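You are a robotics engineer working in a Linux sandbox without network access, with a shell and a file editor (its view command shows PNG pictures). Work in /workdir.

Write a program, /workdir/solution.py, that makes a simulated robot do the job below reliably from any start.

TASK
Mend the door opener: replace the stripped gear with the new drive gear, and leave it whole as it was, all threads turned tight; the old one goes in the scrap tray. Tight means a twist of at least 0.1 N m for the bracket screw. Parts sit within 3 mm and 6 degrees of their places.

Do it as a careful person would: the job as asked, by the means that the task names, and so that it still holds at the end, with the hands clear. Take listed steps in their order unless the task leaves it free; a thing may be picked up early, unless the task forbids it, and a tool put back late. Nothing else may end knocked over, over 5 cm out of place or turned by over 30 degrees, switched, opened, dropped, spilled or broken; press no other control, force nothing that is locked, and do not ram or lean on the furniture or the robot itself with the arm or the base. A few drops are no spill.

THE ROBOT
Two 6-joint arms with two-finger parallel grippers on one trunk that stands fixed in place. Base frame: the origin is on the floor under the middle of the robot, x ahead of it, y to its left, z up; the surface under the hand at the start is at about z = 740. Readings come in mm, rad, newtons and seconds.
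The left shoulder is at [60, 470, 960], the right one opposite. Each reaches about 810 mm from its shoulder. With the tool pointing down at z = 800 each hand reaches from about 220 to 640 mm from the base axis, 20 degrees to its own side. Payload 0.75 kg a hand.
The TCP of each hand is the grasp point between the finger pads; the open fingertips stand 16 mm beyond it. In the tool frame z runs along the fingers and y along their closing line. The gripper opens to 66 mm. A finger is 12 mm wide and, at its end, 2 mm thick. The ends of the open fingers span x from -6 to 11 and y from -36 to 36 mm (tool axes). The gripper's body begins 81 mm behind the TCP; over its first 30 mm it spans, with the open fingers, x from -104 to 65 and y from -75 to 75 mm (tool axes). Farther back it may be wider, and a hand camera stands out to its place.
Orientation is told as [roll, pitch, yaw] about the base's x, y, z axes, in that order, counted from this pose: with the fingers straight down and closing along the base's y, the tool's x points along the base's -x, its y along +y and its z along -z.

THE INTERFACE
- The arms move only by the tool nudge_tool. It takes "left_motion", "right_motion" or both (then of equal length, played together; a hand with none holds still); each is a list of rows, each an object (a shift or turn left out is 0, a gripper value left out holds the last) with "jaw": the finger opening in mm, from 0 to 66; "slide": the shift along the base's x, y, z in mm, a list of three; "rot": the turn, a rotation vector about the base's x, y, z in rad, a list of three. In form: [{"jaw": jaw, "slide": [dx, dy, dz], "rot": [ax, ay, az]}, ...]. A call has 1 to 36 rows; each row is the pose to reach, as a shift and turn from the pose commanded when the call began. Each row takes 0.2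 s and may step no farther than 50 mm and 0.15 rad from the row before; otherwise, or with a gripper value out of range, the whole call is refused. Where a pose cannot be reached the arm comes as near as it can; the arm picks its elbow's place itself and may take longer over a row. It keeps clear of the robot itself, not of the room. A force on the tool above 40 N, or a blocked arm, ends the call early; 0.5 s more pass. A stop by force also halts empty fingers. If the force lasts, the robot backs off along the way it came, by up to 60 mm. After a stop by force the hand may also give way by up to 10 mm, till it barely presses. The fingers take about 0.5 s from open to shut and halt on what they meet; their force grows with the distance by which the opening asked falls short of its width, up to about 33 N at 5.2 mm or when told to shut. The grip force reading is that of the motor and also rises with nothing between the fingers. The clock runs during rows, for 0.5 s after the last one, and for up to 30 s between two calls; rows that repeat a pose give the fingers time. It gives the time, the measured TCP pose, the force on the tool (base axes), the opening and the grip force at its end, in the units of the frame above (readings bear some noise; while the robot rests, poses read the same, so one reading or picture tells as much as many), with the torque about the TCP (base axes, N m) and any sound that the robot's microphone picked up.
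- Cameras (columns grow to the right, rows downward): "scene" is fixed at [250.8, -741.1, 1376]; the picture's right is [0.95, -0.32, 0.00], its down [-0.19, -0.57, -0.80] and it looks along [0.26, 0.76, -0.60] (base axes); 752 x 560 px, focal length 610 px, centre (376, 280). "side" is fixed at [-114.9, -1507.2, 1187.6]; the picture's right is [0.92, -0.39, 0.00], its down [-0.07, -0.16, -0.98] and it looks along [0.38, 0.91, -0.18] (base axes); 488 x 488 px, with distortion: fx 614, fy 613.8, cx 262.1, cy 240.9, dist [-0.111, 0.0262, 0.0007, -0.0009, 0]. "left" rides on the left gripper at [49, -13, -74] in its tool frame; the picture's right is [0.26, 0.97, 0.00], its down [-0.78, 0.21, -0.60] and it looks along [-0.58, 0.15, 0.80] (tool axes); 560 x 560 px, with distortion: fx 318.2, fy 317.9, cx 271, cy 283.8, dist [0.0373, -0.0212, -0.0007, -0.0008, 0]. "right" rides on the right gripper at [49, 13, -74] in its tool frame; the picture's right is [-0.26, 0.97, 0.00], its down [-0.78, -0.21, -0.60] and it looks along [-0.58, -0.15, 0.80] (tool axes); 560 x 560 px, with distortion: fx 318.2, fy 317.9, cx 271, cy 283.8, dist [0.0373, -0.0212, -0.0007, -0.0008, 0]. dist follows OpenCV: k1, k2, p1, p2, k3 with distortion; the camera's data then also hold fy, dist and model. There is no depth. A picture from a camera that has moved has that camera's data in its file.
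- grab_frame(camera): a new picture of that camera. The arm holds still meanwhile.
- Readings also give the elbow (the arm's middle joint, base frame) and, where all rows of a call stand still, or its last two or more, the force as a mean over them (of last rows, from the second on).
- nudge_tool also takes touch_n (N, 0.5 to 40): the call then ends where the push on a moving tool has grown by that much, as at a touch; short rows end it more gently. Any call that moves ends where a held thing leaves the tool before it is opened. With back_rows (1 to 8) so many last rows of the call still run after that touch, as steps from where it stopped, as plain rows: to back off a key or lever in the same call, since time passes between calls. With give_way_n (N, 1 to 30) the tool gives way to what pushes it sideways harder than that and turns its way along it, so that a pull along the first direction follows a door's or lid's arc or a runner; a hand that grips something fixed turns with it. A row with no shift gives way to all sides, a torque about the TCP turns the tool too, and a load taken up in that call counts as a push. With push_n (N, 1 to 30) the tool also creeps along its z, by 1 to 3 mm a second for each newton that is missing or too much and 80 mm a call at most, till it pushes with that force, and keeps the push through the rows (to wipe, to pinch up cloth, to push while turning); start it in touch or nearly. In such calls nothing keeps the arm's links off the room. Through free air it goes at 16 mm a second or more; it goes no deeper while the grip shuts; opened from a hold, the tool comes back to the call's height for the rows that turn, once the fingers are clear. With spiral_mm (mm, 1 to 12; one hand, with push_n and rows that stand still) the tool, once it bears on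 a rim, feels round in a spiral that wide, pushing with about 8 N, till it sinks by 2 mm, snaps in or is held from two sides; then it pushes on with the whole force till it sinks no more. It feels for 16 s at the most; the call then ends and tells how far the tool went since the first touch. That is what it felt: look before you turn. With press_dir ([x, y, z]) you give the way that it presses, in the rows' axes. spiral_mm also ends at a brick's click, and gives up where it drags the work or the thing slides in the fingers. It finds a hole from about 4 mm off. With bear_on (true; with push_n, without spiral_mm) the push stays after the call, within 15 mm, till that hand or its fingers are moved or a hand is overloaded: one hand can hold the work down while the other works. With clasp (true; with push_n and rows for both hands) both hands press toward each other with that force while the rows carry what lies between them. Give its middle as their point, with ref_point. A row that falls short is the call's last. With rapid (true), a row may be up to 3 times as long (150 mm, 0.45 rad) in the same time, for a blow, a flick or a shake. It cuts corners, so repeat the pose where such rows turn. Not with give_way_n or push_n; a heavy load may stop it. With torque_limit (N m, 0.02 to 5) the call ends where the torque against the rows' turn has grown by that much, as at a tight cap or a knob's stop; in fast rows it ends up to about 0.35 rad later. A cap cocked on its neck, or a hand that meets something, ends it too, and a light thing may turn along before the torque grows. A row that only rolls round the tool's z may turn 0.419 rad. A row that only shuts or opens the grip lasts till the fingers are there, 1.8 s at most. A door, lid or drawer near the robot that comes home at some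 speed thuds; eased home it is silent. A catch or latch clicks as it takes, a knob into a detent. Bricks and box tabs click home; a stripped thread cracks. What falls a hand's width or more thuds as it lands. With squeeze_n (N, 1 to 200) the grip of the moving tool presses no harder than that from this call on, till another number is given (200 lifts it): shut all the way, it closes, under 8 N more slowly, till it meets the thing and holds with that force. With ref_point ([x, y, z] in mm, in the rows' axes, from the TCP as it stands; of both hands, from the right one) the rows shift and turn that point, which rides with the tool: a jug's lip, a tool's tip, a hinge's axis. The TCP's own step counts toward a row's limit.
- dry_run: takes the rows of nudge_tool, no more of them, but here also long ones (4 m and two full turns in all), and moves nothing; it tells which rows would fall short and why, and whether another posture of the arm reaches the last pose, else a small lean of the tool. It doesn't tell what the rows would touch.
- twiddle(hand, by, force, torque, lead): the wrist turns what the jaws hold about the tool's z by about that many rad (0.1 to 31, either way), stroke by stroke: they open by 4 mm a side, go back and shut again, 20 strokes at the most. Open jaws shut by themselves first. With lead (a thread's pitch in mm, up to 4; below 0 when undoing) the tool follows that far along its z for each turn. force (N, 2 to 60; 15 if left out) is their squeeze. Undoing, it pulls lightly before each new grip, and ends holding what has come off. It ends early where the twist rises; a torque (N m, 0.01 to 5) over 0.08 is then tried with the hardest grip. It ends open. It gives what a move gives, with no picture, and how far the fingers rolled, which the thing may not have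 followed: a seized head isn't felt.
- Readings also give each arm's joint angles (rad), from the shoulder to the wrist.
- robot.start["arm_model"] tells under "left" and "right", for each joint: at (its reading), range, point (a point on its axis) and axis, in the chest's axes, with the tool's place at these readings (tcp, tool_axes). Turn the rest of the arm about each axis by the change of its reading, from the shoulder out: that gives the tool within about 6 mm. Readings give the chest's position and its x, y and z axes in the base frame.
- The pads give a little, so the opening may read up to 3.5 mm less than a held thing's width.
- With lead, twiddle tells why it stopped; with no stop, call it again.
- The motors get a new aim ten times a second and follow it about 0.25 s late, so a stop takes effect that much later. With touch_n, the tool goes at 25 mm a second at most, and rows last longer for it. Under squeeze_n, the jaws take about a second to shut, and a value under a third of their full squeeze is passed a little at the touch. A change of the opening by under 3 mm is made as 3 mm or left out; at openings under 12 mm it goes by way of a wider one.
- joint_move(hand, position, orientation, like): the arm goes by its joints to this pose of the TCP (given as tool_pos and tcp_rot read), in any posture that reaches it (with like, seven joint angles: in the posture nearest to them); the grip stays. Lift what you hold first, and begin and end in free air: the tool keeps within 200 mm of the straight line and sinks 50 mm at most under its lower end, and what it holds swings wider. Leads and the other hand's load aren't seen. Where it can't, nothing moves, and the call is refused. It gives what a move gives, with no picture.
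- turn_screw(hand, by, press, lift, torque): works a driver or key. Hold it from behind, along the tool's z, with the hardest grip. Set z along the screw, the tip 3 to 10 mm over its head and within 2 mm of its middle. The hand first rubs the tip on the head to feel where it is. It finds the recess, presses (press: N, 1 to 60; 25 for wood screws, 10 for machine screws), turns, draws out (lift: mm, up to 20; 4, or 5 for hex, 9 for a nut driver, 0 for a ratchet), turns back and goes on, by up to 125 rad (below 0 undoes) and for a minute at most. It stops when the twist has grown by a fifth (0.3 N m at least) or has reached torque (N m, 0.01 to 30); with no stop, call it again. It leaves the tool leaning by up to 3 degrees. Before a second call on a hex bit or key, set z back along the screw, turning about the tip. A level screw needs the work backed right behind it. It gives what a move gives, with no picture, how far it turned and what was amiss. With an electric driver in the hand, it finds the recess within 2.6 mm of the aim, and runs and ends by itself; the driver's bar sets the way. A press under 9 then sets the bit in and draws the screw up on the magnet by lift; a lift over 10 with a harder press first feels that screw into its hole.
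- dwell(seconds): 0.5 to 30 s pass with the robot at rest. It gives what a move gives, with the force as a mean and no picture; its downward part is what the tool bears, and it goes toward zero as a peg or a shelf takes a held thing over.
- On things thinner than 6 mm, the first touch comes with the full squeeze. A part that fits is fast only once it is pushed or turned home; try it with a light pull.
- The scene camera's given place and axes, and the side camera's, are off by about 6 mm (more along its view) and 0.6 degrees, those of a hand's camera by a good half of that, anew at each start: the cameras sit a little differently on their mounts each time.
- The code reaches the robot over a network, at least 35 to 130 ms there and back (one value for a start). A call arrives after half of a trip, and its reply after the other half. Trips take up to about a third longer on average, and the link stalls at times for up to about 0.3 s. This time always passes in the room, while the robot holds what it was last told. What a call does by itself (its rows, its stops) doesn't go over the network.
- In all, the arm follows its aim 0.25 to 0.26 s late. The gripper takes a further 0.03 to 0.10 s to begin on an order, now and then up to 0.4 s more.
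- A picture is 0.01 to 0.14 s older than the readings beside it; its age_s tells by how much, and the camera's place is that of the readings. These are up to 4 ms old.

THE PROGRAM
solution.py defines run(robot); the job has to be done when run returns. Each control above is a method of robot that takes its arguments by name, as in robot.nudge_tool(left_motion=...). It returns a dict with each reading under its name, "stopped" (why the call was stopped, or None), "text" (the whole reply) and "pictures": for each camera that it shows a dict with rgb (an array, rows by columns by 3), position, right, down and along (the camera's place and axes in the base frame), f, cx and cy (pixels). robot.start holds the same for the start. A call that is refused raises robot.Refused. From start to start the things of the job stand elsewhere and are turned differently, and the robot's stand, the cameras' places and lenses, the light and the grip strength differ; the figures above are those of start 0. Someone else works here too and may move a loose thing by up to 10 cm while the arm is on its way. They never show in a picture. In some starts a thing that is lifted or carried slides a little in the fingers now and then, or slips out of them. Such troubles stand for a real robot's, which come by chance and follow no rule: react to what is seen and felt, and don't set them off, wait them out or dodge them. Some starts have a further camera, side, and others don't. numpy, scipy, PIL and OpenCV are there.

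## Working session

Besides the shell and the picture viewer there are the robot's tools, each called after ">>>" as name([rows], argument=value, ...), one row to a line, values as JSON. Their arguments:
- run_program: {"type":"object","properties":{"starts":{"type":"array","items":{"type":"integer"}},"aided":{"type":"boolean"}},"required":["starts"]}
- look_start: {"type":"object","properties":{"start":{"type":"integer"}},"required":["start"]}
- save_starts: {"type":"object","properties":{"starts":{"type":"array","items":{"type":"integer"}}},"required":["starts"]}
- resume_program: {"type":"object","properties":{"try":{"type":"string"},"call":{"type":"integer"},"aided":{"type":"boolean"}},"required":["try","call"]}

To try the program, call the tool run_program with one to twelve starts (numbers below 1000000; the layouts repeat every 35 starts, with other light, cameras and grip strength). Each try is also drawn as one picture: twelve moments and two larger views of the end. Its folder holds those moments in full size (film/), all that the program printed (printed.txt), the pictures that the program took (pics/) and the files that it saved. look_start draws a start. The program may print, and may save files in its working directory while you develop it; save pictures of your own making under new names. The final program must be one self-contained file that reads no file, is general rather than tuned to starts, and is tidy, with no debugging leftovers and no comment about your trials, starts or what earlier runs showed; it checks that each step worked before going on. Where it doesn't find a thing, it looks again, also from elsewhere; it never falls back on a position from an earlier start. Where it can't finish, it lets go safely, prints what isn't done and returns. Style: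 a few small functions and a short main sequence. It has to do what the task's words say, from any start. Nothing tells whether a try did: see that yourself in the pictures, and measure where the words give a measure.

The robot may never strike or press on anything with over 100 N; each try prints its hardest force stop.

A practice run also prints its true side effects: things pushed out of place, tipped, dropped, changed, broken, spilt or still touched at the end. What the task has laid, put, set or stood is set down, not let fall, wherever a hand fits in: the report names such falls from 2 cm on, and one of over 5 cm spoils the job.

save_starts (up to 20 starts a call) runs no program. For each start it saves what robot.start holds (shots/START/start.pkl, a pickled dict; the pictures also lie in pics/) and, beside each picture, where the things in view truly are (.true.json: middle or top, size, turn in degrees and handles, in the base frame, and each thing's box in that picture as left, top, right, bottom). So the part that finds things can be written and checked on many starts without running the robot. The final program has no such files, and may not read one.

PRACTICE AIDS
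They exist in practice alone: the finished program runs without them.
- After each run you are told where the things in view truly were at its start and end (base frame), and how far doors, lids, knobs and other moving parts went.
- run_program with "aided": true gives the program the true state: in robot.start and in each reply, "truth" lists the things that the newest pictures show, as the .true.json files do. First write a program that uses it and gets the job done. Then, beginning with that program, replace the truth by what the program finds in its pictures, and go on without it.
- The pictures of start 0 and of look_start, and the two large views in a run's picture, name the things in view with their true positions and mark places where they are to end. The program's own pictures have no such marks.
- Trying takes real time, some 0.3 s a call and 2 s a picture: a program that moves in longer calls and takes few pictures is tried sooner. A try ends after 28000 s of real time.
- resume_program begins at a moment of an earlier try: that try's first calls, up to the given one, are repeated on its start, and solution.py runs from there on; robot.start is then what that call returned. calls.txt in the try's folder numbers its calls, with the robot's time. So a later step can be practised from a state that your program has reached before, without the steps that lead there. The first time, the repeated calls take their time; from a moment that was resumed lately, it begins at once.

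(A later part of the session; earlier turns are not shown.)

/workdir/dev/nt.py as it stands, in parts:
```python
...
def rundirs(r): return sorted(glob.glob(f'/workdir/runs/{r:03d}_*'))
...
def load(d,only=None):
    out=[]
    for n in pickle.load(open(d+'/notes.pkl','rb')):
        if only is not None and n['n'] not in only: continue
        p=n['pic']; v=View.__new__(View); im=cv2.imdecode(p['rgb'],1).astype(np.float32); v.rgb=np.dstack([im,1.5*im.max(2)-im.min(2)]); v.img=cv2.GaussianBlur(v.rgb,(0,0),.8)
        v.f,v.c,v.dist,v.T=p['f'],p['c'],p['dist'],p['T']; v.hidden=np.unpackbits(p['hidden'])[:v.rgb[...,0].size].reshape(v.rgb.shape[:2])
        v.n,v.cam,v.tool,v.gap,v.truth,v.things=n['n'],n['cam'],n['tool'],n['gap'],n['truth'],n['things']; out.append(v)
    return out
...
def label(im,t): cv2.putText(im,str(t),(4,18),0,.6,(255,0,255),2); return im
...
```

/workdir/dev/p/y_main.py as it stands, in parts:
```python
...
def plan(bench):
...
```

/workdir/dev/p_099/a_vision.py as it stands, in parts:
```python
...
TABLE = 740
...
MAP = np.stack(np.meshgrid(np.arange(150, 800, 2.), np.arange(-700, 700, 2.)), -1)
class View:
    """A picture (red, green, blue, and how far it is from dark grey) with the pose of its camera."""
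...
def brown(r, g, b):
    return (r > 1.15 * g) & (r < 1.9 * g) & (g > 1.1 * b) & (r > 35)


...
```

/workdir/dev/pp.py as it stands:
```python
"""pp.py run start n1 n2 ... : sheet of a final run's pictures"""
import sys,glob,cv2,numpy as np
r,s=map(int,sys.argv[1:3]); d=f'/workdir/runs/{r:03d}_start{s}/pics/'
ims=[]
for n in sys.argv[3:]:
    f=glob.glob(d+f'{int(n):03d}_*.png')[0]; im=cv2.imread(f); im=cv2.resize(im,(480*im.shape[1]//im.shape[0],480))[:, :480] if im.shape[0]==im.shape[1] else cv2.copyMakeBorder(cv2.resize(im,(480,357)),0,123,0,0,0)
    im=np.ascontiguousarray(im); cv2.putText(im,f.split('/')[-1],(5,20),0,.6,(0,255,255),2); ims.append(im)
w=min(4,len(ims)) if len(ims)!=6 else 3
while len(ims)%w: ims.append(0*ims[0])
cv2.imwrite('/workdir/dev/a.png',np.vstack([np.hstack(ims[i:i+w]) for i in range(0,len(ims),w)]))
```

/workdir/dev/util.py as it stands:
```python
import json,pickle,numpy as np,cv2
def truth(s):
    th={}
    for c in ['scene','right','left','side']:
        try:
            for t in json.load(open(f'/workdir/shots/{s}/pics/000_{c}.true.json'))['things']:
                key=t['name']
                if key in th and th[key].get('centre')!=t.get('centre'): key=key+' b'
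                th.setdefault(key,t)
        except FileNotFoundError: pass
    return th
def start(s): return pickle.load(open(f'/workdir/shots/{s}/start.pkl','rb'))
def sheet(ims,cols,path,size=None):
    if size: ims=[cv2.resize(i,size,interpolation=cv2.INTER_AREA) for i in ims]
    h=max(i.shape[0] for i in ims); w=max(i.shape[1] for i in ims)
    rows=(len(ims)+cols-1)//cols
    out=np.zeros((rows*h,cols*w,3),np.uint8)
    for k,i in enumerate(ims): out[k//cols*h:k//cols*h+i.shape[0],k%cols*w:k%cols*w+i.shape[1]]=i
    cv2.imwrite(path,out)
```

>>> run_program(starts=[1048,1049,1050,1051,1052,1053,1054,1055,1056,1057,1058])

```text
start 1048: the program ran to its end; ended at 1560 s after 1025 calls; force stops 0; side effects: none; picture: runs/101_start1048/film.png
truly, at the start (base frame, mm): new drive gear middle [669.0, 333.0, 755.0], turned -54.0 degrees; bearing bracket middle [450.0, 60.0, 818.0], turned -90.0 degrees; chain sprocket middle [450.0, 60.0, 833.0], turned -90.0 degrees; bracket screw middle [450.0, 118.0, 811.0], turned -90.0 degrees; bracket screw middle [450.0, 2.0, 811.0], turned -90.0 degrees; shaft cap middle [450.0, 60.0, 851.0], turned -90.0 degrees; stripped gear middle [450.0, 60.0, 789.0], turned -90.0 degrees; scrap tray inside top [526.0, -141.0, 744.0], turned -33.0 degrees; cross screwdriver middle [385.0, -234.0, 848.0], turned -76.0 degrees; screw block middle [349.0, -182.0, 775.0], turned -58.0 degrees; scrap tray middle [526.0, -141.0, 754.0], turned -123.0 degrees
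truly, at the end (base frame, mm): new drive gear middle [450.0, 59.0, 789.0], turned -88.0 degrees; bearing bracket middle [451.0, 60.0, 818.0], turned -91.0 degrees; chain sprocket middle [285.0, 7.0, 748.0], turned -107.0 degrees; bracket screw middle [450.0, 118.0, 817.0], turned -146.0 degrees; bracket screw middle [473.0, 25.0, 763.0], turned 19.0 degrees; shaft cap middle [333.0, 56.0, 748.0], turned -100.0 degrees; stripped gear middle [533.0, -140.0, 759.0], turned -106.0 degrees; scrap tray inside top [526.0, -141.0, 744.0], turned -33.0 degrees; cross screwdriver middle [385.0, -234.0, 848.0], turned -76.0 degrees; screw block middle [349.0, -182.0, 775.0], turned -58.0 degrees
Trying again: the bracket is not in the hand.
Trying again: the right screw is not in its hole.
Trying again: the right screw is not in its hole.
Trying again: the bracket is not in the hand.
Trying again: the right screw is not in its hole.
Trying again: the right screw is not in its hole.
Trying again: the right screw is not in its hole.
Stopped: the right screw is not in its hole. Not done: put the bracket back, run in the right screw, run in the left screw, tighten the right screw, tighten the left screw, put the screwdriver back, put the sprocket back, put the cap back, clear the hands

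start 1049: the program ran to its end; ended at 1525 s after 983 calls; force stops 1, the hardest at 40 N; side effects: none; picture: runs/101_start1049/film.png
truly, at the start (base frame, mm): new drive gear middle [514.0, 344.0, 755.0], turned -29.0 degrees; bearing bracket middle [450.0, 60.0, 818.0], turned -90.0 degrees; chain sprocket middle [450.0, 60.0, 833.0], turned -90.0 degrees; bracket screw middle [450.0, 118.0, 811.0], turned -90.0 degrees; bracket screw middle [450.0, 2.0, 811.0], turned -90.0 degrees; shaft cap middle [450.0, 60.0, 851.0], turned -90.0 degrees; stripped gear middle [450.0, 60.0, 789.0], turned -90.0 degrees; scrap tray inside top [582.0, -211.0, 744.0], turned -14.0 degrees; cross screwdriver middle [389.0, -311.0, 848.0], turned -80.0 degrees; screw block middle [357.0, -257.0, 775.0], turned -62.0 degrees; scrap tray middle [582.0, -211.0, 754.0], turned -104.0 degrees
truly, at the end (base frame, mm): new drive gear middle [450.0, 60.0, 789.0], turned -75.0 degrees; bearing bracket middle [450.0, 61.0, 818.0], turned -91.0 degrees; chain sprocket middle [450.0, 60.0, 833.0], turned -84.0 degrees; bracket screw middle [450.0, 118.0, 811.0], turned -91.0 degrees; bracket screw middle [450.0, 2.0, 811.0], turned -141.0 degrees; shaft cap middle [450.0, 60.0, 851.0], turned -86.0 degrees; stripped gear middle [571.0, -217.0, 759.0], turned -114.0 degrees; scrap tray inside top [582.0, -211.0, 744.0], turned -14.0 degrees; cross screwdriver middle [383.0, -314.0, 848.0], turned -31.0 degrees; screw block middle [356.0, -257.0, 775.0], turned -62.0 degrees
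Trying again: the scrap tray has moved.
The new gear is in, and the opener is whole again.

start 1050: the program ran to its end; ended at 1578 s after 976 calls; force stops 1, the hardest at 40 N; side effects: none; picture: runs/101_start1050/film.png
truly, at the start (base frame, mm): new drive gear middle [483.0, 324.0, 755.0], turned -6.0 degrees; bearing bracket middle [450.0, -40.0, 818.0], turned -90.0 degrees; chain sprocket middle [450.0, -40.0, 833.0], turned -90.0 degrees; bracket screw middle [450.0, 18.0, 811.0], turned -90.0 degrees; bracket screw middle [450.0, -98.0, 811.0], turned -90.0 degrees; shaft cap middle [450.0, -40.0, 851.0], turned -90.0 degrees; stripped gear middle [450.0, -40.0, 789.0], turned -90.0 degrees; scrap tray inside top [547.0, -323.0, 744.0], turned 4.0 degrees; cross screwdriver middle [424.0, -339.0, 848.0], turned -96.0 degrees; screw block middle [408.0, -278.0, 775.0], turned -78.0 degrees; scrap tray middle [547.0, -323.0, 754.0], turned -86.0 degrees
truly, at the end (base frame, mm): new drive gear middle [450.0, -41.0, 789.0], turned -38.0 degrees; bearing bracket middle [450.0, -41.0, 818.0], turned -90.0 degrees; chain sprocket middle [450.0, -40.0, 833.0], turned -98.0 degrees; bracket screw middle [450.0, 18.0, 811.0], turned -134.0 degrees; bracket screw middle [450.0, -98.0, 811.0], turned -109.0 degrees; shaft cap middle [450.0, -40.0, 851.0], turned -94.0 degrees; stripped gear middle [545.0, -319.0, 759.0], turned -161.0 degrees; scrap tray inside top [547.0, -323.0, 744.0], turned 4.0 degrees; cross screwdriver middle [425.0, -340.0, 848.0], turned -84.0 degrees; screw block middle [408.0, -278.0, 775.0], turned -77.0 degrees; scrap tray middle [547.0, -323.0, 754.0], turned -86.0 degrees
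The new gear is in, and the opener is whole again.

start 1051: the program ran to its end; ended at 847 s after 526 calls; force stops 0; side effects: opn gear on the floor; picture: runs/101_start1051/film.png
truly, at the start (base frame, mm): new drive gear middle [377.0, 179.0, 755.0], turned -69.0 degrees; bearing bracket middle [450.0, -90.0, 818.0], turned -90.0 degrees; chain sprocket middle [450.0, -90.0, 833.0], turned -90.0 degrees; bracket screw middle [450.0, -32.0, 811.0], turned -90.0 degrees; bracket screw middle [450.0, -148.0, 811.0], turned -90.0 degrees; shaft cap middle [450.0, -90.0, 851.0], turned -90.0 degrees; stripped gear middle [450.0, -90.0, 789.0], turned -90.0 degrees; scrap tray inside top [601.0, -303.0, 744.0], turned 0.0 degrees; cross screwdriver middle [458.0, -364.0, 848.0], turned -91.0 degrees; screw block middle [437.0, -304.0, 775.0], turned -73.0 degrees
truly, at the end (base frame, mm): new drive gear middle [622.0, 297.0, 15.0], turned -28.0 degrees; bearing bracket middle [300.0, -10.0, 763.0], turned -117.0 degrees; chain sprocket middle [298.0, -13.0, 748.0], turned -73.0 degrees; bracket screw middle [327.0, 41.0, 756.0], turned -136.0 degrees; bracket screw middle [272.0, -61.0, 756.0], turned -117.0 degrees; shaft cap middle [330.0, -86.0, 748.0], turned -80.0 degrees; stripped gear middle [602.0, -302.0, 759.0], turned -77.0 degrees; scrap tray inside top [601.0, -303.0, 744.0], turned 0.0 degrees; cross screwdriver middle [458.0, -364.0, 848.0], turned -91.0 degrees; screw block middle [437.0, -304.0, 775.0], turned -73.0 degrees
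Stopped: the new gear was not found. Not done: fit the new gear, put the bracket back, run in the right screw, run in the left screw, tighten the right screw, tighten the left screw, put the screwdriver back, put the sprocket back, put the cap back, clear the hands

start 1052: the program ran to its end; ended at 1595 s after 966 calls; force stops 0; side effects: none; picture: runs/101_start1052/film.png
truly, at the start (base frame, mm): new drive gear middle [603.0, 124.0, 755.0], turned 151.0 degrees; bearing bracket middle [450.0, 60.0, 818.0], turned -90.0 degrees; chain sprocket middle [450.0, 60.0, 833.0], turned -90.0 degrees; bracket screw middle [450.0, 118.0, 811.0], turned -90.0 degrees; bracket screw middle [450.0, 2.0, 811.0], turned -90.0 degrees; shaft cap middle [450.0, 60.0, 851.0], turned -90.0 degrees; stripped gear middle [450.0, 60.0, 789.0], turned -90.0 degrees; scrap tray inside top [627.0, -147.0, 744.0], turned 11.0 degrees; cross screwdriver middle [332.0, -287.0, 848.0], turned -124.0 degrees; screw block middle [346.0, -225.0, 775.0], turned -106.0 degrees; scrap tray middle [627.0, -147.0, 754.0], turned -79.0 degrees
truly, at the end (base frame, mm): new drive gear middle [450.0, 60.0, 789.0], turned 97.0 degrees; bearing bracket middle [450.0, 61.0, 818.0], turned -90.0 degrees; chain sprocket middle [450.0, 60.0, 833.0], turned -85.0 degrees; bracket screw middle [450.0, 118.0, 811.0], turned -153.0 degrees; bracket screw middle [450.0, 2.0, 811.0], turned -1.0 degrees; shaft cap middle [450.0, 60.0, 851.0], turned -84.0 degrees; stripped gear middle [634.0, -140.0, 759.0], turned -113.0 degrees; scrap tray inside top [627.0, -147.0, 744.0], turned 11.0 degrees; cross screwdriver middle [327.0, -284.0, 848.0], turned -71.0 degrees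; screw block middle [347.0, -225.0, 775.0], turned -105.0 degrees
The new gear is in, and the opener is whole again.

start 1053: the program ran to its end; ended at 1560 s after 982 calls; force stops 0; side effects: none; picture: runs/101_start1053/film.png
truly, at the start (base frame, mm): new drive gear middle [480.0, 429.0, 755.0], turned -46.0 degrees; bearing bracket middle [450.0, 60.0, 818.0], turned -90.0 degrees; chain sprocket middle [450.0, 60.0, 833.0], turned -90.0 degrees; bracket screw middle [450.0, 118.0, 811.0], turned -90.0 degrees; bracket screw middle [450.0, 2.0, 811.0], turned -90.0 degrees; shaft cap middle [450.0, 60.0, 851.0], turned -90.0 degrees; stripped gear middle [450.0, 60.0, 789.0], turned -90.0 degrees; scrap tray inside top [545.0, -194.0, 744.0], turned 16.0 degrees; cross screwdriver middle [352.0, -187.0, 848.0], turned -95.0 degrees; screw block middle [334.0, -126.0, 775.0], turned -77.0 degrees; scrap tray middle [545.0, -194.0, 754.0], turned -74.0 degrees
truly, at the end (base frame, mm): new drive gear middle [450.0, 60.0, 789.0], turned -127.0 degrees; bearing bracket middle [450.0, 61.0, 818.0], turned -91.0 degrees; chain sprocket middle [450.0, 60.0, 833.0], turned -82.0 degrees; bracket screw middle [450.0, 118.0, 811.0], turned -152.0 degrees; bracket screw middle [450.0, 2.0, 811.0], turned 154.0 degrees; shaft cap middle [450.0, 60.0, 851.0], turned -85.0 degrees; stripped gear middle [553.0, -186.0, 759.0], turned -108.0 degrees; scrap tray inside top [545.0, -194.0, 744.0], turned 16.0 degrees; cross screwdriver middle [349.0, -191.0, 848.0], turned -48.0 degrees; screw block middle [335.0, -126.0, 775.0], turned -77.0 degrees; scrap tray middle [545.0, -194.0, 754.0], turned -74.0 degrees
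Trying again: the sprocket is not in the hand.
The new gear is in, and the opener is whole again.

start 1054: the program ran to its end; ended at 1575 s after 964 calls; force stops 0; side effects: none; picture: runs/101_start1054/film.png
truly, at the start (base frame, mm): new drive gear middle [366.0, 326.0, 755.0], turned 27.0 degrees; bearing bracket middle [350.0, 60.0, 818.0], turned -90.0 degrees; chain sprocket middle [350.0, 60.0, 833.0], turned -90.0 degrees; bracket screw middle [350.0, 118.0, 811.0], turned -90.0 degrees; bracket screw middle [350.0, 2.0, 811.0], turned -90.0 degrees; shaft cap middle [350.0, 60.0, 851.0], turned -90.0 degrees; stripped gear middle [350.0, 60.0, 789.0], turned -90.0 degrees; scrap tray inside top [466.0, -116.0, 744.0], turned 13.0 degrees; cross screwdriver middle [315.0, -286.0, 848.0], turned -118.0 degrees; screw block middle [323.0, -224.0, 775.0], turned -100.0 degrees; scrap tray middle [466.0, -116.0, 754.0], turned -77.0 degrees; leaflet middle [698.0, 137.0, 873.0], turned -90.0 degrees
truly, at the end (base frame, mm): new drive gear middle [350.0, 60.0, 789.0], turned -21.0 degrees; bearing bracket middle [350.0, 60.0, 818.0], turned -91.0 degrees; chain sprocket middle [350.0, 60.0, 833.0], turned -91.0 degrees; bracket screw middle [350.0, 118.0, 811.0], turned -140.0 degrees; bracket screw middle [350.0, 2.0, 811.0], turned -77.0 degrees; shaft cap middle [350.0, 60.0, 851.0], turned -91.0 degrees; stripped gear middle [468.0, -112.0, 759.0], turned -131.0 degrees; scrap tray inside top [467.0, -116.0, 744.0], turned 13.0 degrees; cross screwdriver middle [312.0, -290.0, 848.0], turned -27.0 degrees; screw block middle [325.0, -223.0, 775.0], turned -99.0 degrees
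The new gear is in, and the opener is whole again.

start 1055: the program ran to its end; ended at 1515 s after 943 calls; force stops 1, the hardest at 40 N; side effects: none; picture: runs/101_start1055/film.png
truly, at the start (base frame, mm): new drive gear middle [399.0, 272.0, 755.0], turned -113.0 degrees; bearing bracket middle [400.0, -40.0, 818.0], turned -90.0 degrees; chain sprocket middle [400.0, -40.0, 833.0], turned -90.0 degrees; bracket screw middle [400.0, 18.0, 811.0], turned -90.0 degrees; bracket screw middle [400.0, -98.0, 811.0], turned -90.0 degrees; shaft cap middle [400.0, -40.0, 851.0], turned -90.0 degrees; stripped gear middle [400.0, -40.0, 789.0], turned -90.0 degrees; scrap tray inside top [538.0, -281.0, 744.0], turned -7.0 degrees; cross screwdriver middle [424.0, -335.0, 848.0], turned -105.0 degrees; screw block middle [418.0, -272.0, 775.0], turned -87.0 degrees; scrap tray middle [538.0, -281.0, 754.0], turned -97.0 degrees
truly, at the end (base frame, mm): new drive gear middle [400.0, -40.0, 789.0], turned -138.0 degrees; bearing bracket middle [401.0, -40.0, 818.0], turned -91.0 degrees; chain sprocket middle [400.0, -40.0, 833.0], turned -95.0 degrees; bracket screw middle [400.0, 18.0, 811.0], turned -137.0 degrees; bracket screw middle [400.0, -98.0, 811.0], turned -152.0 degrees; shaft cap middle [400.0, -40.0, 851.0], turned -92.0 degrees; stripped gear middle [549.0, -291.0, 759.0], turned -162.0 degrees; scrap tray inside top [538.0, -281.0, 744.0], turned -7.0 degrees; cross screwdriver middle [419.0, -337.0, 848.0], turned -33.0 degrees; screw block middle [418.0, -272.0, 775.0], turned -87.0 degrees; scrap tray middle [538.0, -281.0, 754.0], turned -97.0 degrees
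Trying again: the scrap tray has moved.
The new gear is in, and the opener is whole again.

start 1056: the program ran to its end; ended at 1626 s after 951 calls; force stops 0; side effects: none; picture: runs/101_start1056/film.png
truly, at the start (base frame, mm): new drive gear middle [635.0, 357.0, 755.0], turned 88.0 degrees; bearing bracket middle [400.0, 10.0, 818.0], turned -90.0 degrees; chain sprocket middle [400.0, 10.0, 833.0], turned -90.0 degrees; bracket screw middle [400.0, 68.0, 811.0], turned -90.0 degrees; bracket screw middle [400.0, -48.0, 811.0], turned -90.0 degrees; shaft cap middle [400.0, 10.0, 851.0], turned -90.0 degrees; stripped gear middle [400.0, 10.0, 789.0], turned -90.0 degrees; scrap tray inside top [520.0, -204.0, 744.0], turned 21.0 degrees; cross screwdriver middle [294.0, -321.0, 848.0], turned -114.0 degrees; screw block middle [299.0, -258.0, 775.0], turned -96.0 degrees; scrap tray middle [520.0, -204.0, 754.0], turned -69.0 degrees; leaflet middle [719.0, -56.0, 873.0], turned -87.0 degrees
truly, at the end (base frame, mm): new drive gear middle [400.0, 10.0, 789.0], turned 8.0 degrees; bearing bracket middle [400.0, 10.0, 818.0], turned -91.0 degrees; chain sprocket middle [400.0, 10.0, 833.0], turned -90.0 degrees; bracket screw middle [400.0, 68.0, 811.0], turned -145.0 degrees; bracket screw middle [400.0, -48.0, 811.0], turned -101.0 degrees; shaft cap middle [400.0, 10.0, 851.0], turned -90.0 degrees; stripped gear middle [520.0, -202.0, 759.0], turned -157.0 degrees; scrap tray inside top [520.0, -204.0, 744.0], turned 20.0 degrees; cross screwdriver middle [294.0, -325.0, 848.0], turned -179.0 degrees; screw block middle [299.0, -258.0, 775.0], turned -96.0 degrees; scrap tray middle [520.0, -204.0, 754.0], turned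 -70.0 degrees
Trying again: the tip of the screwdriver was not seen.
The new gear is in, and the opener is whole again.

start 1057: the program ran to its end; ended at 1870 s after 1199 calls; force stops 0; side effects: none; picture: runs/101_start1057/film.png
truly, at the start (base frame, mm): new drive gear middle [641.0, 381.0, 755.0], turned -109.0 degrees; bearing bracket middle [450.0, -40.0, 818.0], turned -90.0 degrees; chain sprocket middle [450.0, -40.0, 833.0], turned -90.0 degrees; bracket screw middle [450.0, 18.0, 811.0], turned -90.0 degrees; bracket screw middle [450.0, -98.0, 811.0], turned -90.0 degrees; shaft cap middle [450.0, -40.0, 851.0], turned -90.0 degrees; stripped gear middle [450.0, -40.0, 789.0], turned -90.0 degrees; scrap tray inside top [575.0, -323.0, 744.0], turned -16.0 degrees; cross screwdriver middle [345.0, -405.0, 848.0], turned -97.0 degrees; screw block middle [330.0, -343.0, 775.0], turned -79.0 degrees; leaflet middle [692.0, 30.0, 873.0], turned -89.0 degrees
truly, at the end (base frame, mm): new drive gear middle [450.0, -40.0, 789.0], turned -154.0 degrees; bearing bracket middle [450.0, -41.0, 818.0], turned -91.0 degrees; chain sprocket middle [450.0, -40.0, 833.0], turned -98.0 degrees; bracket screw middle [450.0, 18.0, 811.0], turned -141.0 degrees; bracket screw middle [450.0, -98.0, 811.0], turned -116.0 degrees; shaft cap middle [450.0, -40.0, 851.0], turned -94.0 degrees; stripped gear middle [577.0, -314.0, 759.0], turned -143.0 degrees; scrap tray inside top [575.0, -323.0, 744.0], turned -16.0 degrees; cross screwdriver middle [340.0, -408.0, 848.0], turned -49.0 degrees; screw block middle [330.0, -344.0, 775.0], turned -79.0 degrees; scrap tray middle [575.0, -323.0, 754.0], turned -106.0 degrees
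The new gear is in, and the opener is whole again.

start 1058: the program ran to its end; ended at 1769 s after 1134 calls; force stops 0; side effects: none; picture: runs/101_start1058/film.png
truly, at the start (base frame, mm): new drive gear middle [526.0, 341.0, 755.0], turned 95.0 degrees; bearing bracket middle [450.0, 60.0, 818.0], turned -90.0 degrees; chain sprocket middle [450.0, 60.0, 833.0], turned -90.0 degrees; bracket screw middle [450.0, 118.0, 811.0], turned -90.0 degrees; bracket screw middle [450.0, 2.0, 811.0], turned -90.0 degrees; shaft cap middle [450.0, 60.0, 851.0], turned -90.0 degrees; stripped gear middle [450.0, 60.0, 789.0], turned -90.0 degrees; scrap tray inside top [589.0, -158.0, 744.0], turned -20.0 degrees; cross screwdriver middle [340.0, -227.0, 848.0], turned -121.0 degrees; screw block middle [351.0, -165.0, 775.0], turned -103.0 degrees
truly, at the end (base frame, mm): new drive gear middle [450.0, 60.0, 789.0], turned 22.0 degrees; bearing bracket middle [450.0, 60.0, 818.0], turned -91.0 degrees; chain sprocket middle [450.0, 60.0, 833.0], turned -85.0 degrees; bracket screw middle [450.0, 118.0, 811.0], turned -82.0 degrees; bracket screw middle [450.0, 2.0, 811.0], turned -160.0 degrees; shaft cap middle [450.0, 60.0, 851.0], turned -86.0 degrees; stripped gear middle [591.0, -154.0, 759.0], turned -114.0 degrees; scrap tray inside top [589.0, -157.0, 744.0], turned -20.0 degrees; cross screwdriver middle [334.0, -231.0, 848.0], turned -22.0 degrees; screw block middle [351.0, -165.0, 775.0], turned -103.0 degrees
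The new gear is in, and the opener is whole again.
```

```bash
cd /workdir/dev; cp ../solution.py final_099.py; python3 - <<'EOF'
import glob,json
for f in sorted(glob.glob('/workdir/runs/101_start1051/pics/*.json')):
    n=int(f.split('/')[-1][:3])
    if n>440 or n<30: print(f.split('/')[-1][:-5], json.load(open(f))['position'], end='; ')
EOF
ls ../runs/101_start1051/film
```

```text
000_left [286.0, 99.8, 1082.0]; 000_right [252.3, -174.3, 1190.3]; 000_scene [125.0, -712.4, 1462.4]; 000_side [374.6, -1270.2, 1202.6]; 006_left [248.6, 387.8, 1138.2]; 012_right [249.7, -388.6, 1137.1]; 015_scene [125.0, -712.4, 1462.4]; 019_left [298.6, 32.7, 1098.0]; 025_right [363.9, -94.9, 1097.1]; 029_right [485.3, -295.5, 1096.2]; 441_left [334.9, 198.0, 881.5]; 454_left [201.1, 91.6, 873.0]; 463_left [203.9, 91.8, 883.4]; 465_scene [125.0, -712.4, 1462.4]; 469_right [200.7, -12.3, 1096.8]; 473_left [211.6, 106.2, 1120.0]; 476_left [385.7, 100.1, 1098.2]; 478_scene [125.0, -712.4, 1462.4]; 481_left [236.6, 13.8, 1101.3]; 484_left [265.7, 104.9, 1100.3]; 486_scene [125.0, -712.4, 1462.4]; 489_left [234.3, 15.8, 1097.2]; 492_left [210.5, 236.7, 1126.1]; 494_scene [125.0, -712.4, 1462.4]; 497_left [234.3, 14.1, 1096.4]; 500_left [264.5, 235.5, 1101.1]; 502_scene [125.0, -712.4, 1462.4]; 505_left [234.3, 13.9, 1094.0]; 509_right [212.4, -126.7, 1117.1]; 511_scene [125.0, -712.4, 1462.4]; 515_left [416.4, 142.2, 1094.5]; 519_right [268.7, -125.3, 1091.0]; 521_scene [125.0, -712.4, 1462.4]; 525_left [414.9, 142.2, 1094.2]; 529_left [208.5, 376.9, 1123.9]; 531_scene [125.0, -712.4, 1462.4]; 534_right [200.9, -11.8, 1093.0]; 538_left [264.4, 375.5, 1094.0]; 540_scene [125.0, -712.4, 1462.4]; 543_right [201.1, -10.8, 1092.3]; 546_right [211.8, -258.9, 1121.9]; 548_scene [125.0, -712.4, 1462.4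]; 553_left [414.7, 142.3, 1094.2]; 557_right [267.1, -255.5, 1091.2]; 559_scene [125.0, -712.4, 1462.4]; 562_right [201.0, -10.1, 1093.0]; 565_right [209.1, -397.5, 1122.8]; 567_scene [125.0, -712.4, 1462.4]; 570_right [267.1, -397.6, 1092.9]; 574_right [507.4, -365.2, 1094.2]; 00_0s.png
01_43s.png
02_78s.png
03_127s.png
04_206s.png
05_284s.png
06_439s.png
07_574s.png
08_680s.png
09_730s.png
10_784s.png
11_847s.png
```

View /workdir/runs/101_start1051/film.png

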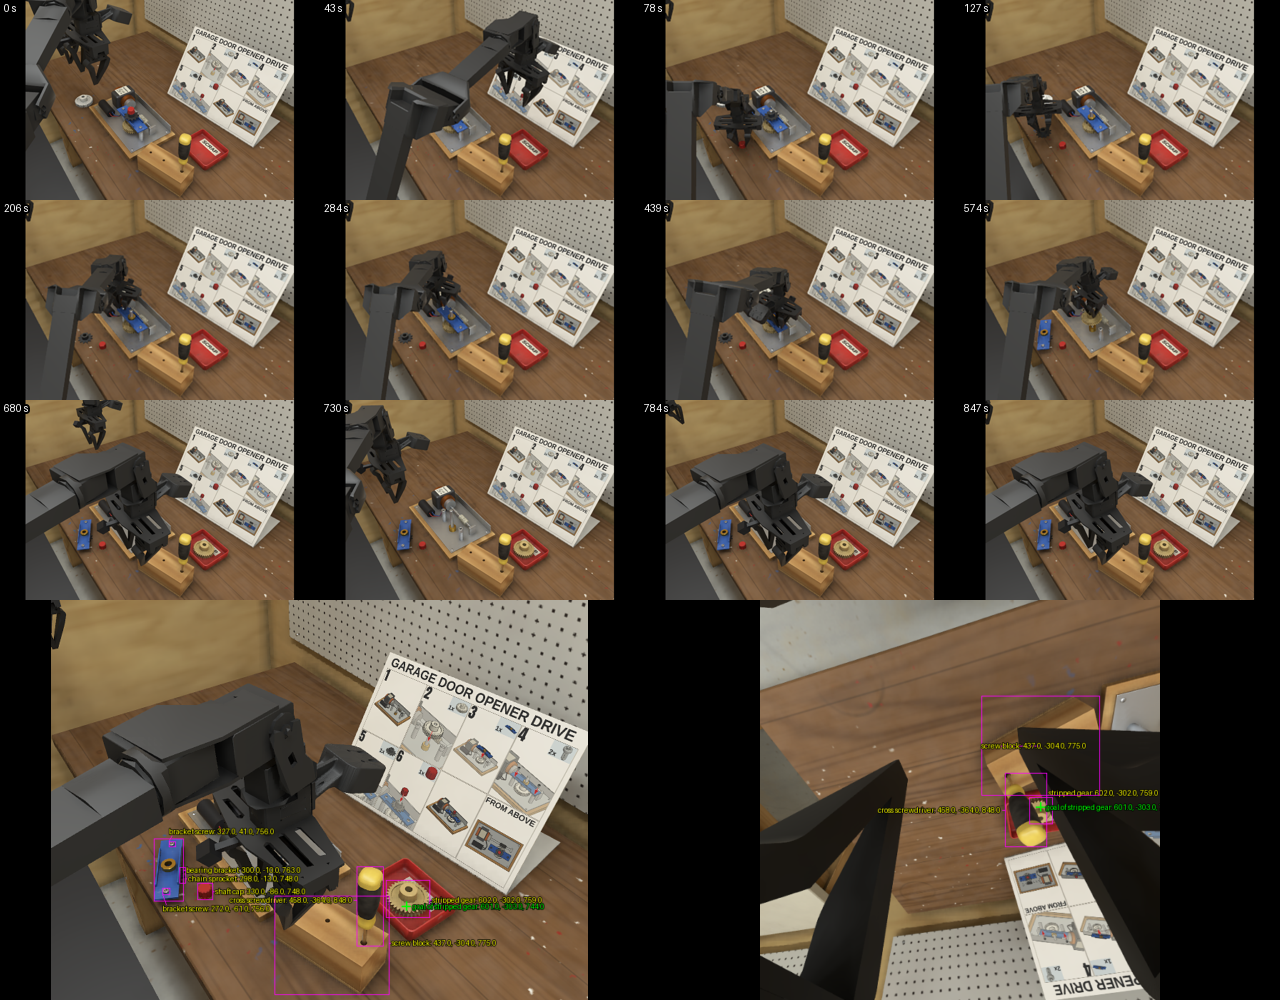

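```bash
cd /workdir/dev; python3 pp.py 101 1051 441 454 463 473
```

```text
(no output)
```

View /workdir/dev/a.png

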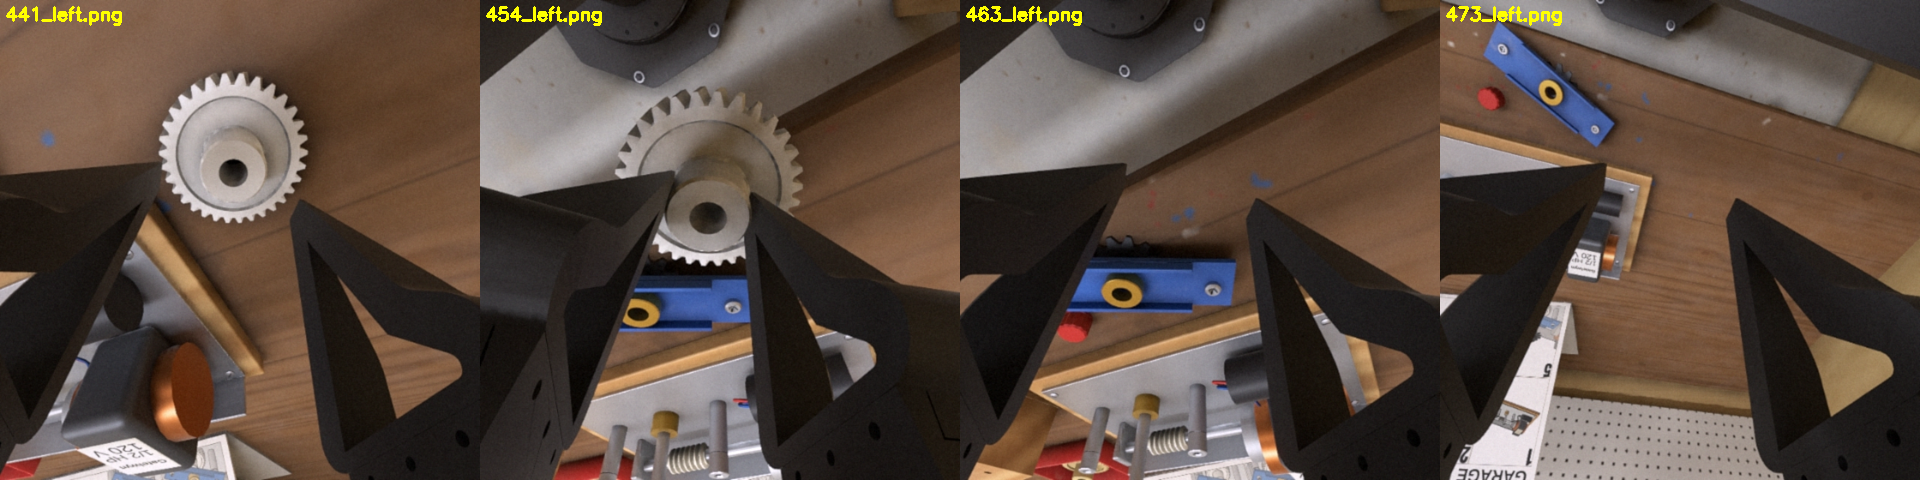

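```bash
cd /workdir/dev; cat > q6.py <<'EOF'
from nt import *
import json
def pic(r,s,n,cam=''):
    f=glob.glob(f'/workdir/runs/{r:03d}_start{s}/pics/{n:03d}_{cam}*.png')[0]
    d=json.load(open(f[:-4]+'.json')); d['rgb']=cv2.imread(f)[...,::-1]; return d
ims=[]
for n,c in ((0,'scene'),(15,'scene'),(19,'left'),(25,'right'),(29,'right')):
    v=View(pic(101,1051,n,c)); P=v.plan(TABLE); im=np.ascontiguousarray(np.moveaxis(P,0,-1)[...,::-1].astype(np.uint8))
    m=cv2.morphologyEx(brown(*P).astype(np.uint8), cv2.MORPH_CLOSE, np.ones((7, 7)))
    cv2.drawContours(im,cv2.findContours(m,cv2.RETR_LIST,cv2.CHAIN_APPROX_NONE)[0],-1,(0,255,0),1)
    for x in (200,250,300): im[::4,(x-150)//2]=(255,0,255)
    ims.append(label(np.ascontiguousarray(im[100:600][::-1]),f'{n}{c}'))
sheet(ims,5,'a.png')
EOF
python3 q6.py
```

```text
(no output)
```

View /workdir/dev/a.png

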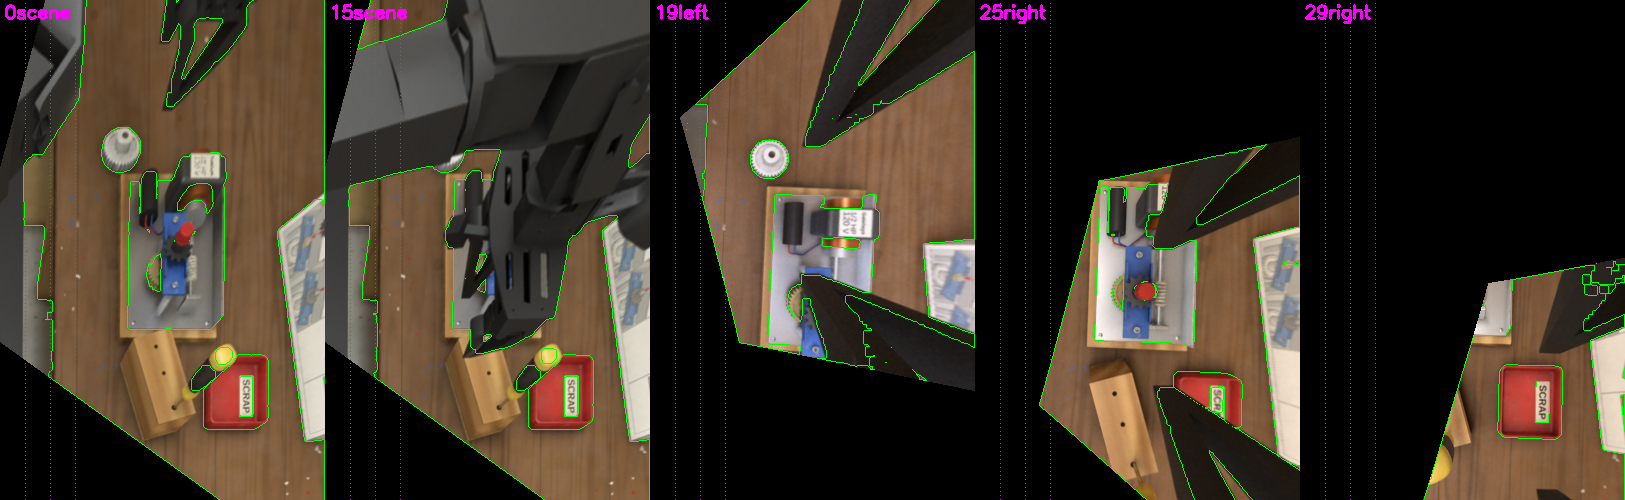

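```bash
cd /workdir/dev; cat > q7.py <<'EOF'
from nt import *
R={}
for r in (79,80,81,82,83,87,92,93,95,98):
  for d in rundirs(r):
    s=int(d.split('start')[1]); S=pickle.load(open(d+'/states.pkl','rb')); n=max(S)
    _,_,(things,arms,loads,table,now)=pickle.loads(zlib.decompress(S[n]))
    t=np.unpackbits(table)[:MAP[...,0].size].reshape(MAP.shape[:2]).astype(np.uint8)
    inside=2*cv2.distanceTransform(t,cv2.DIST_L2,3)
    x=[150+2*np.argmax(row>42)-42 for row in inside[200:550] if (row>42).any()]
    R.setdefault(s%35,[]).append('%d/%d'%(min(x),np.percentile(x,30)))
for k in sorted(R): print(k,' '.join(R[k]),end=' | ')
EOF
python3 q7.py
```

```text
0 256/260 108/108 108/108 160/162 108/108 | 1 160/160 164/166 108/108 242/248 | 2 248/248 248/250 240/252 258/262 240/252 248/250 | 3 188/236 108/200 260/260 172/174 | 4 160/180 108/167 178/188 108/182 108/168 | 5 166/168 184/196 202/206 158/186 | 6 162/204 188/194 192/194 108/196 166/196 | 7 108/108 226/240 108/193 108/242 108/108 | 8 108/238 248/250 180/245 | 9 108/160 166/168 198/202 | 10 186/198 204/216 200/202 | 11 108/108 108/240 254/256 | 12 108/162 158/176 108/174 | 13 108/154 108/108 160/176 | 14 108/251 250/252 252/254 | 15 194/196 108/204 108/216 | 16 108/182 108/198 108/188 | 17 196/200 170/195 196/198 | 18 192/196 192/204 198/206 | 19 232/234 232/234 258/260 178/206 | 20 202/238 164/164 108/108 | 21 168/180 108/179 208/212 | 22 254/256 108/108 198/202 | 23 160/186 158/172 158/166 | 24 196/196 186/188 108/186 | 25 164/186 162/186 160/170 | 26 228/244 198/214 228/254 | 27 164/170 168/170 | 28 108/244 208/226 236/254 | 29 108/108 186/188 168/170 | 30 192/206 108/196 198/200 | 31 192/196 108/186 180/182 | 32 246/248 108/252 108/221 | 33 196/249 164/202 246/256 | 34 256/258 256/258 236/240 240/240 | 
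```

```bash
cd /workdir/dev; ls; wc -l p/*; cat q7.py; cat q6.py
```

```text
a.png
b.png
ba0.py
ba1.py
core.py
core_old.py
dr.sh
e1.py
e10.py
e11.py
e12.py
e13.py
e14.py
e15.py
e16.py
e17.py
e18.py
e19.py
e2.py
e20.py
e21.py
e22.py
e3.py
e30.py
e31.py
e32.py
e4.py
e40.py
e41.py
e42.py
e5.py
e6.py
e7.py
e8.py
e9.py
ed.py
f0.py
f1.py
f2.py
final_058.py
final_096.py
final_099.py
fits.pkl
fs.py
g1.py
g10.py
g11.py
g12.py
g13.py
g14.py
g15.py
g16.py
g17.py
g18.py
g19.py
g2.py
g20.py
g21.py
g22.py
g23.py
g24.py
g25.py
g26.py
g27.py
g28.py
g3.py
g4.py
g5.py
g6.py
g7.py
g8.py
g9.py
h1.py
h10.py
h2.py
h3.py
h4.py
h5.py
h6.py
h7.py
h8.py
h9.py
harness.py
hist.py
hov.pkl
i1.py
i2.py
i3.py
i4.py
i5.py
i6.py
i7.py
j1.py
j2.py
j3.py
j4.py
j5.py
j6.py
j7.py
j8.py
j9.py
k1.py
k2.py
kin.py
la.py
land.npy
last.py
lg.py
lint.py
loc.npy
m1.py
m2.py
m3.py
m4.py
m5.py
m6.py
m7.py
mk.py
mp.py
nt.py
p
p_050
p_052
p_057
p_061
p_068
p_078
p_080
p_081
p_083
p_087
p_092
p_093
p_095
p_096
p_099
plot.py
pp.py
q1.py
q2.py
q3.py
q4.py
q5.py
q6.py
q7.py
s1.png
s2.png
s3.png
sid.py
sl.py
sm.py
sw.py
t1.py
t2.py
t3.py
t4.py
t5.py
t6.py
t7.py
t8.py
t9.py
tl.sh
tool.py
tr.py
util.py
v2.py
v3.py
vis.py
vw.py
x.py
x1.py
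x2.py
x20.py
x21.py
x30.py
x31.py
x32.py
x_ins.py
x_out.py
x_sw.py
xg.py
xj.py
xlib.py
  315 p/a_vision.py
  105 p/b_things.py
  363 p/c_arm.py
  147 p/d_bench.py
   87 p/e_move.py
  195 p/f_carry.py
   87 p/g_screws.py
  200 p/h_driver.py
  116 p/harness.py
   93 p/y_main.py
   10 p/z_run.py
 1718 total
from nt import *
R={}
for r in (79,80,81,82,83,87,92,93,95,98):
  for d in rundirs(r):
    s=int(d.split('start')[1]); S=pickle.load(open(d+'/states.pkl','rb')); n=max(S)
    _,_,(things,arms,loads,table,now)=pickle.loads(zlib.decompress(S[n]))
    t=np.unpackbits(table)[:MAP[...,0].size].reshape(MAP.shape[:2]).astype(np.uint8)
    inside=2*cv2.distanceTransform(t,cv2.DIST_L2,3)
    x=[150+2*np.argmax(row>42)-42 for row in inside[200:550] if (row>42).any()]
    R.setdefault(s%35,[]).append('%d/%d'%(min(x),np.percentile(x,30)))
for k in sorted(R): print(k,' '.join(R[k]),end=' | ')
from nt import *
import json
def pic(r,s,n,cam=''):
    f=glob.glob(f'/workdir/runs/{r:03d}_start{s}/pics/{n:03d}_{cam}*.png')[0]
    d=json.load(open(f[:-4]+'.json')); d['rgb']=cv2.imread(f)[...,::-1]; return d
ims=[]
for n,c in ((0,'scene'),(15,'scene'),(19,'left'),(25,'right'),(29,'right')):
    v=View(pic(101,1051,n,c)); P=v.plan(TABLE); im=np.ascontiguousarray(np.moveaxis(P,0,-1)[...,::-1].astype(np.uint8))
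    m=cv2.morphologyEx(brown(*P).astype(np.uint8), cv2.MORPH_CLOSE, np.ones((7, 7)))
    cv2.drawContours(im,cv2.findContours(m,cv2.RETR_LIST,cv2.CHAIN_APPROX_NONE)[0],-1,(0,255,0),1)
    for x in (200,250,300): im[::4,(x-150)//2]=(255,0,255)
    ims.append(label(np.ascontiguousarray(im[100:600][::-1]),f'{n}{c}'))
sheet(ims,5,'a.png')
```

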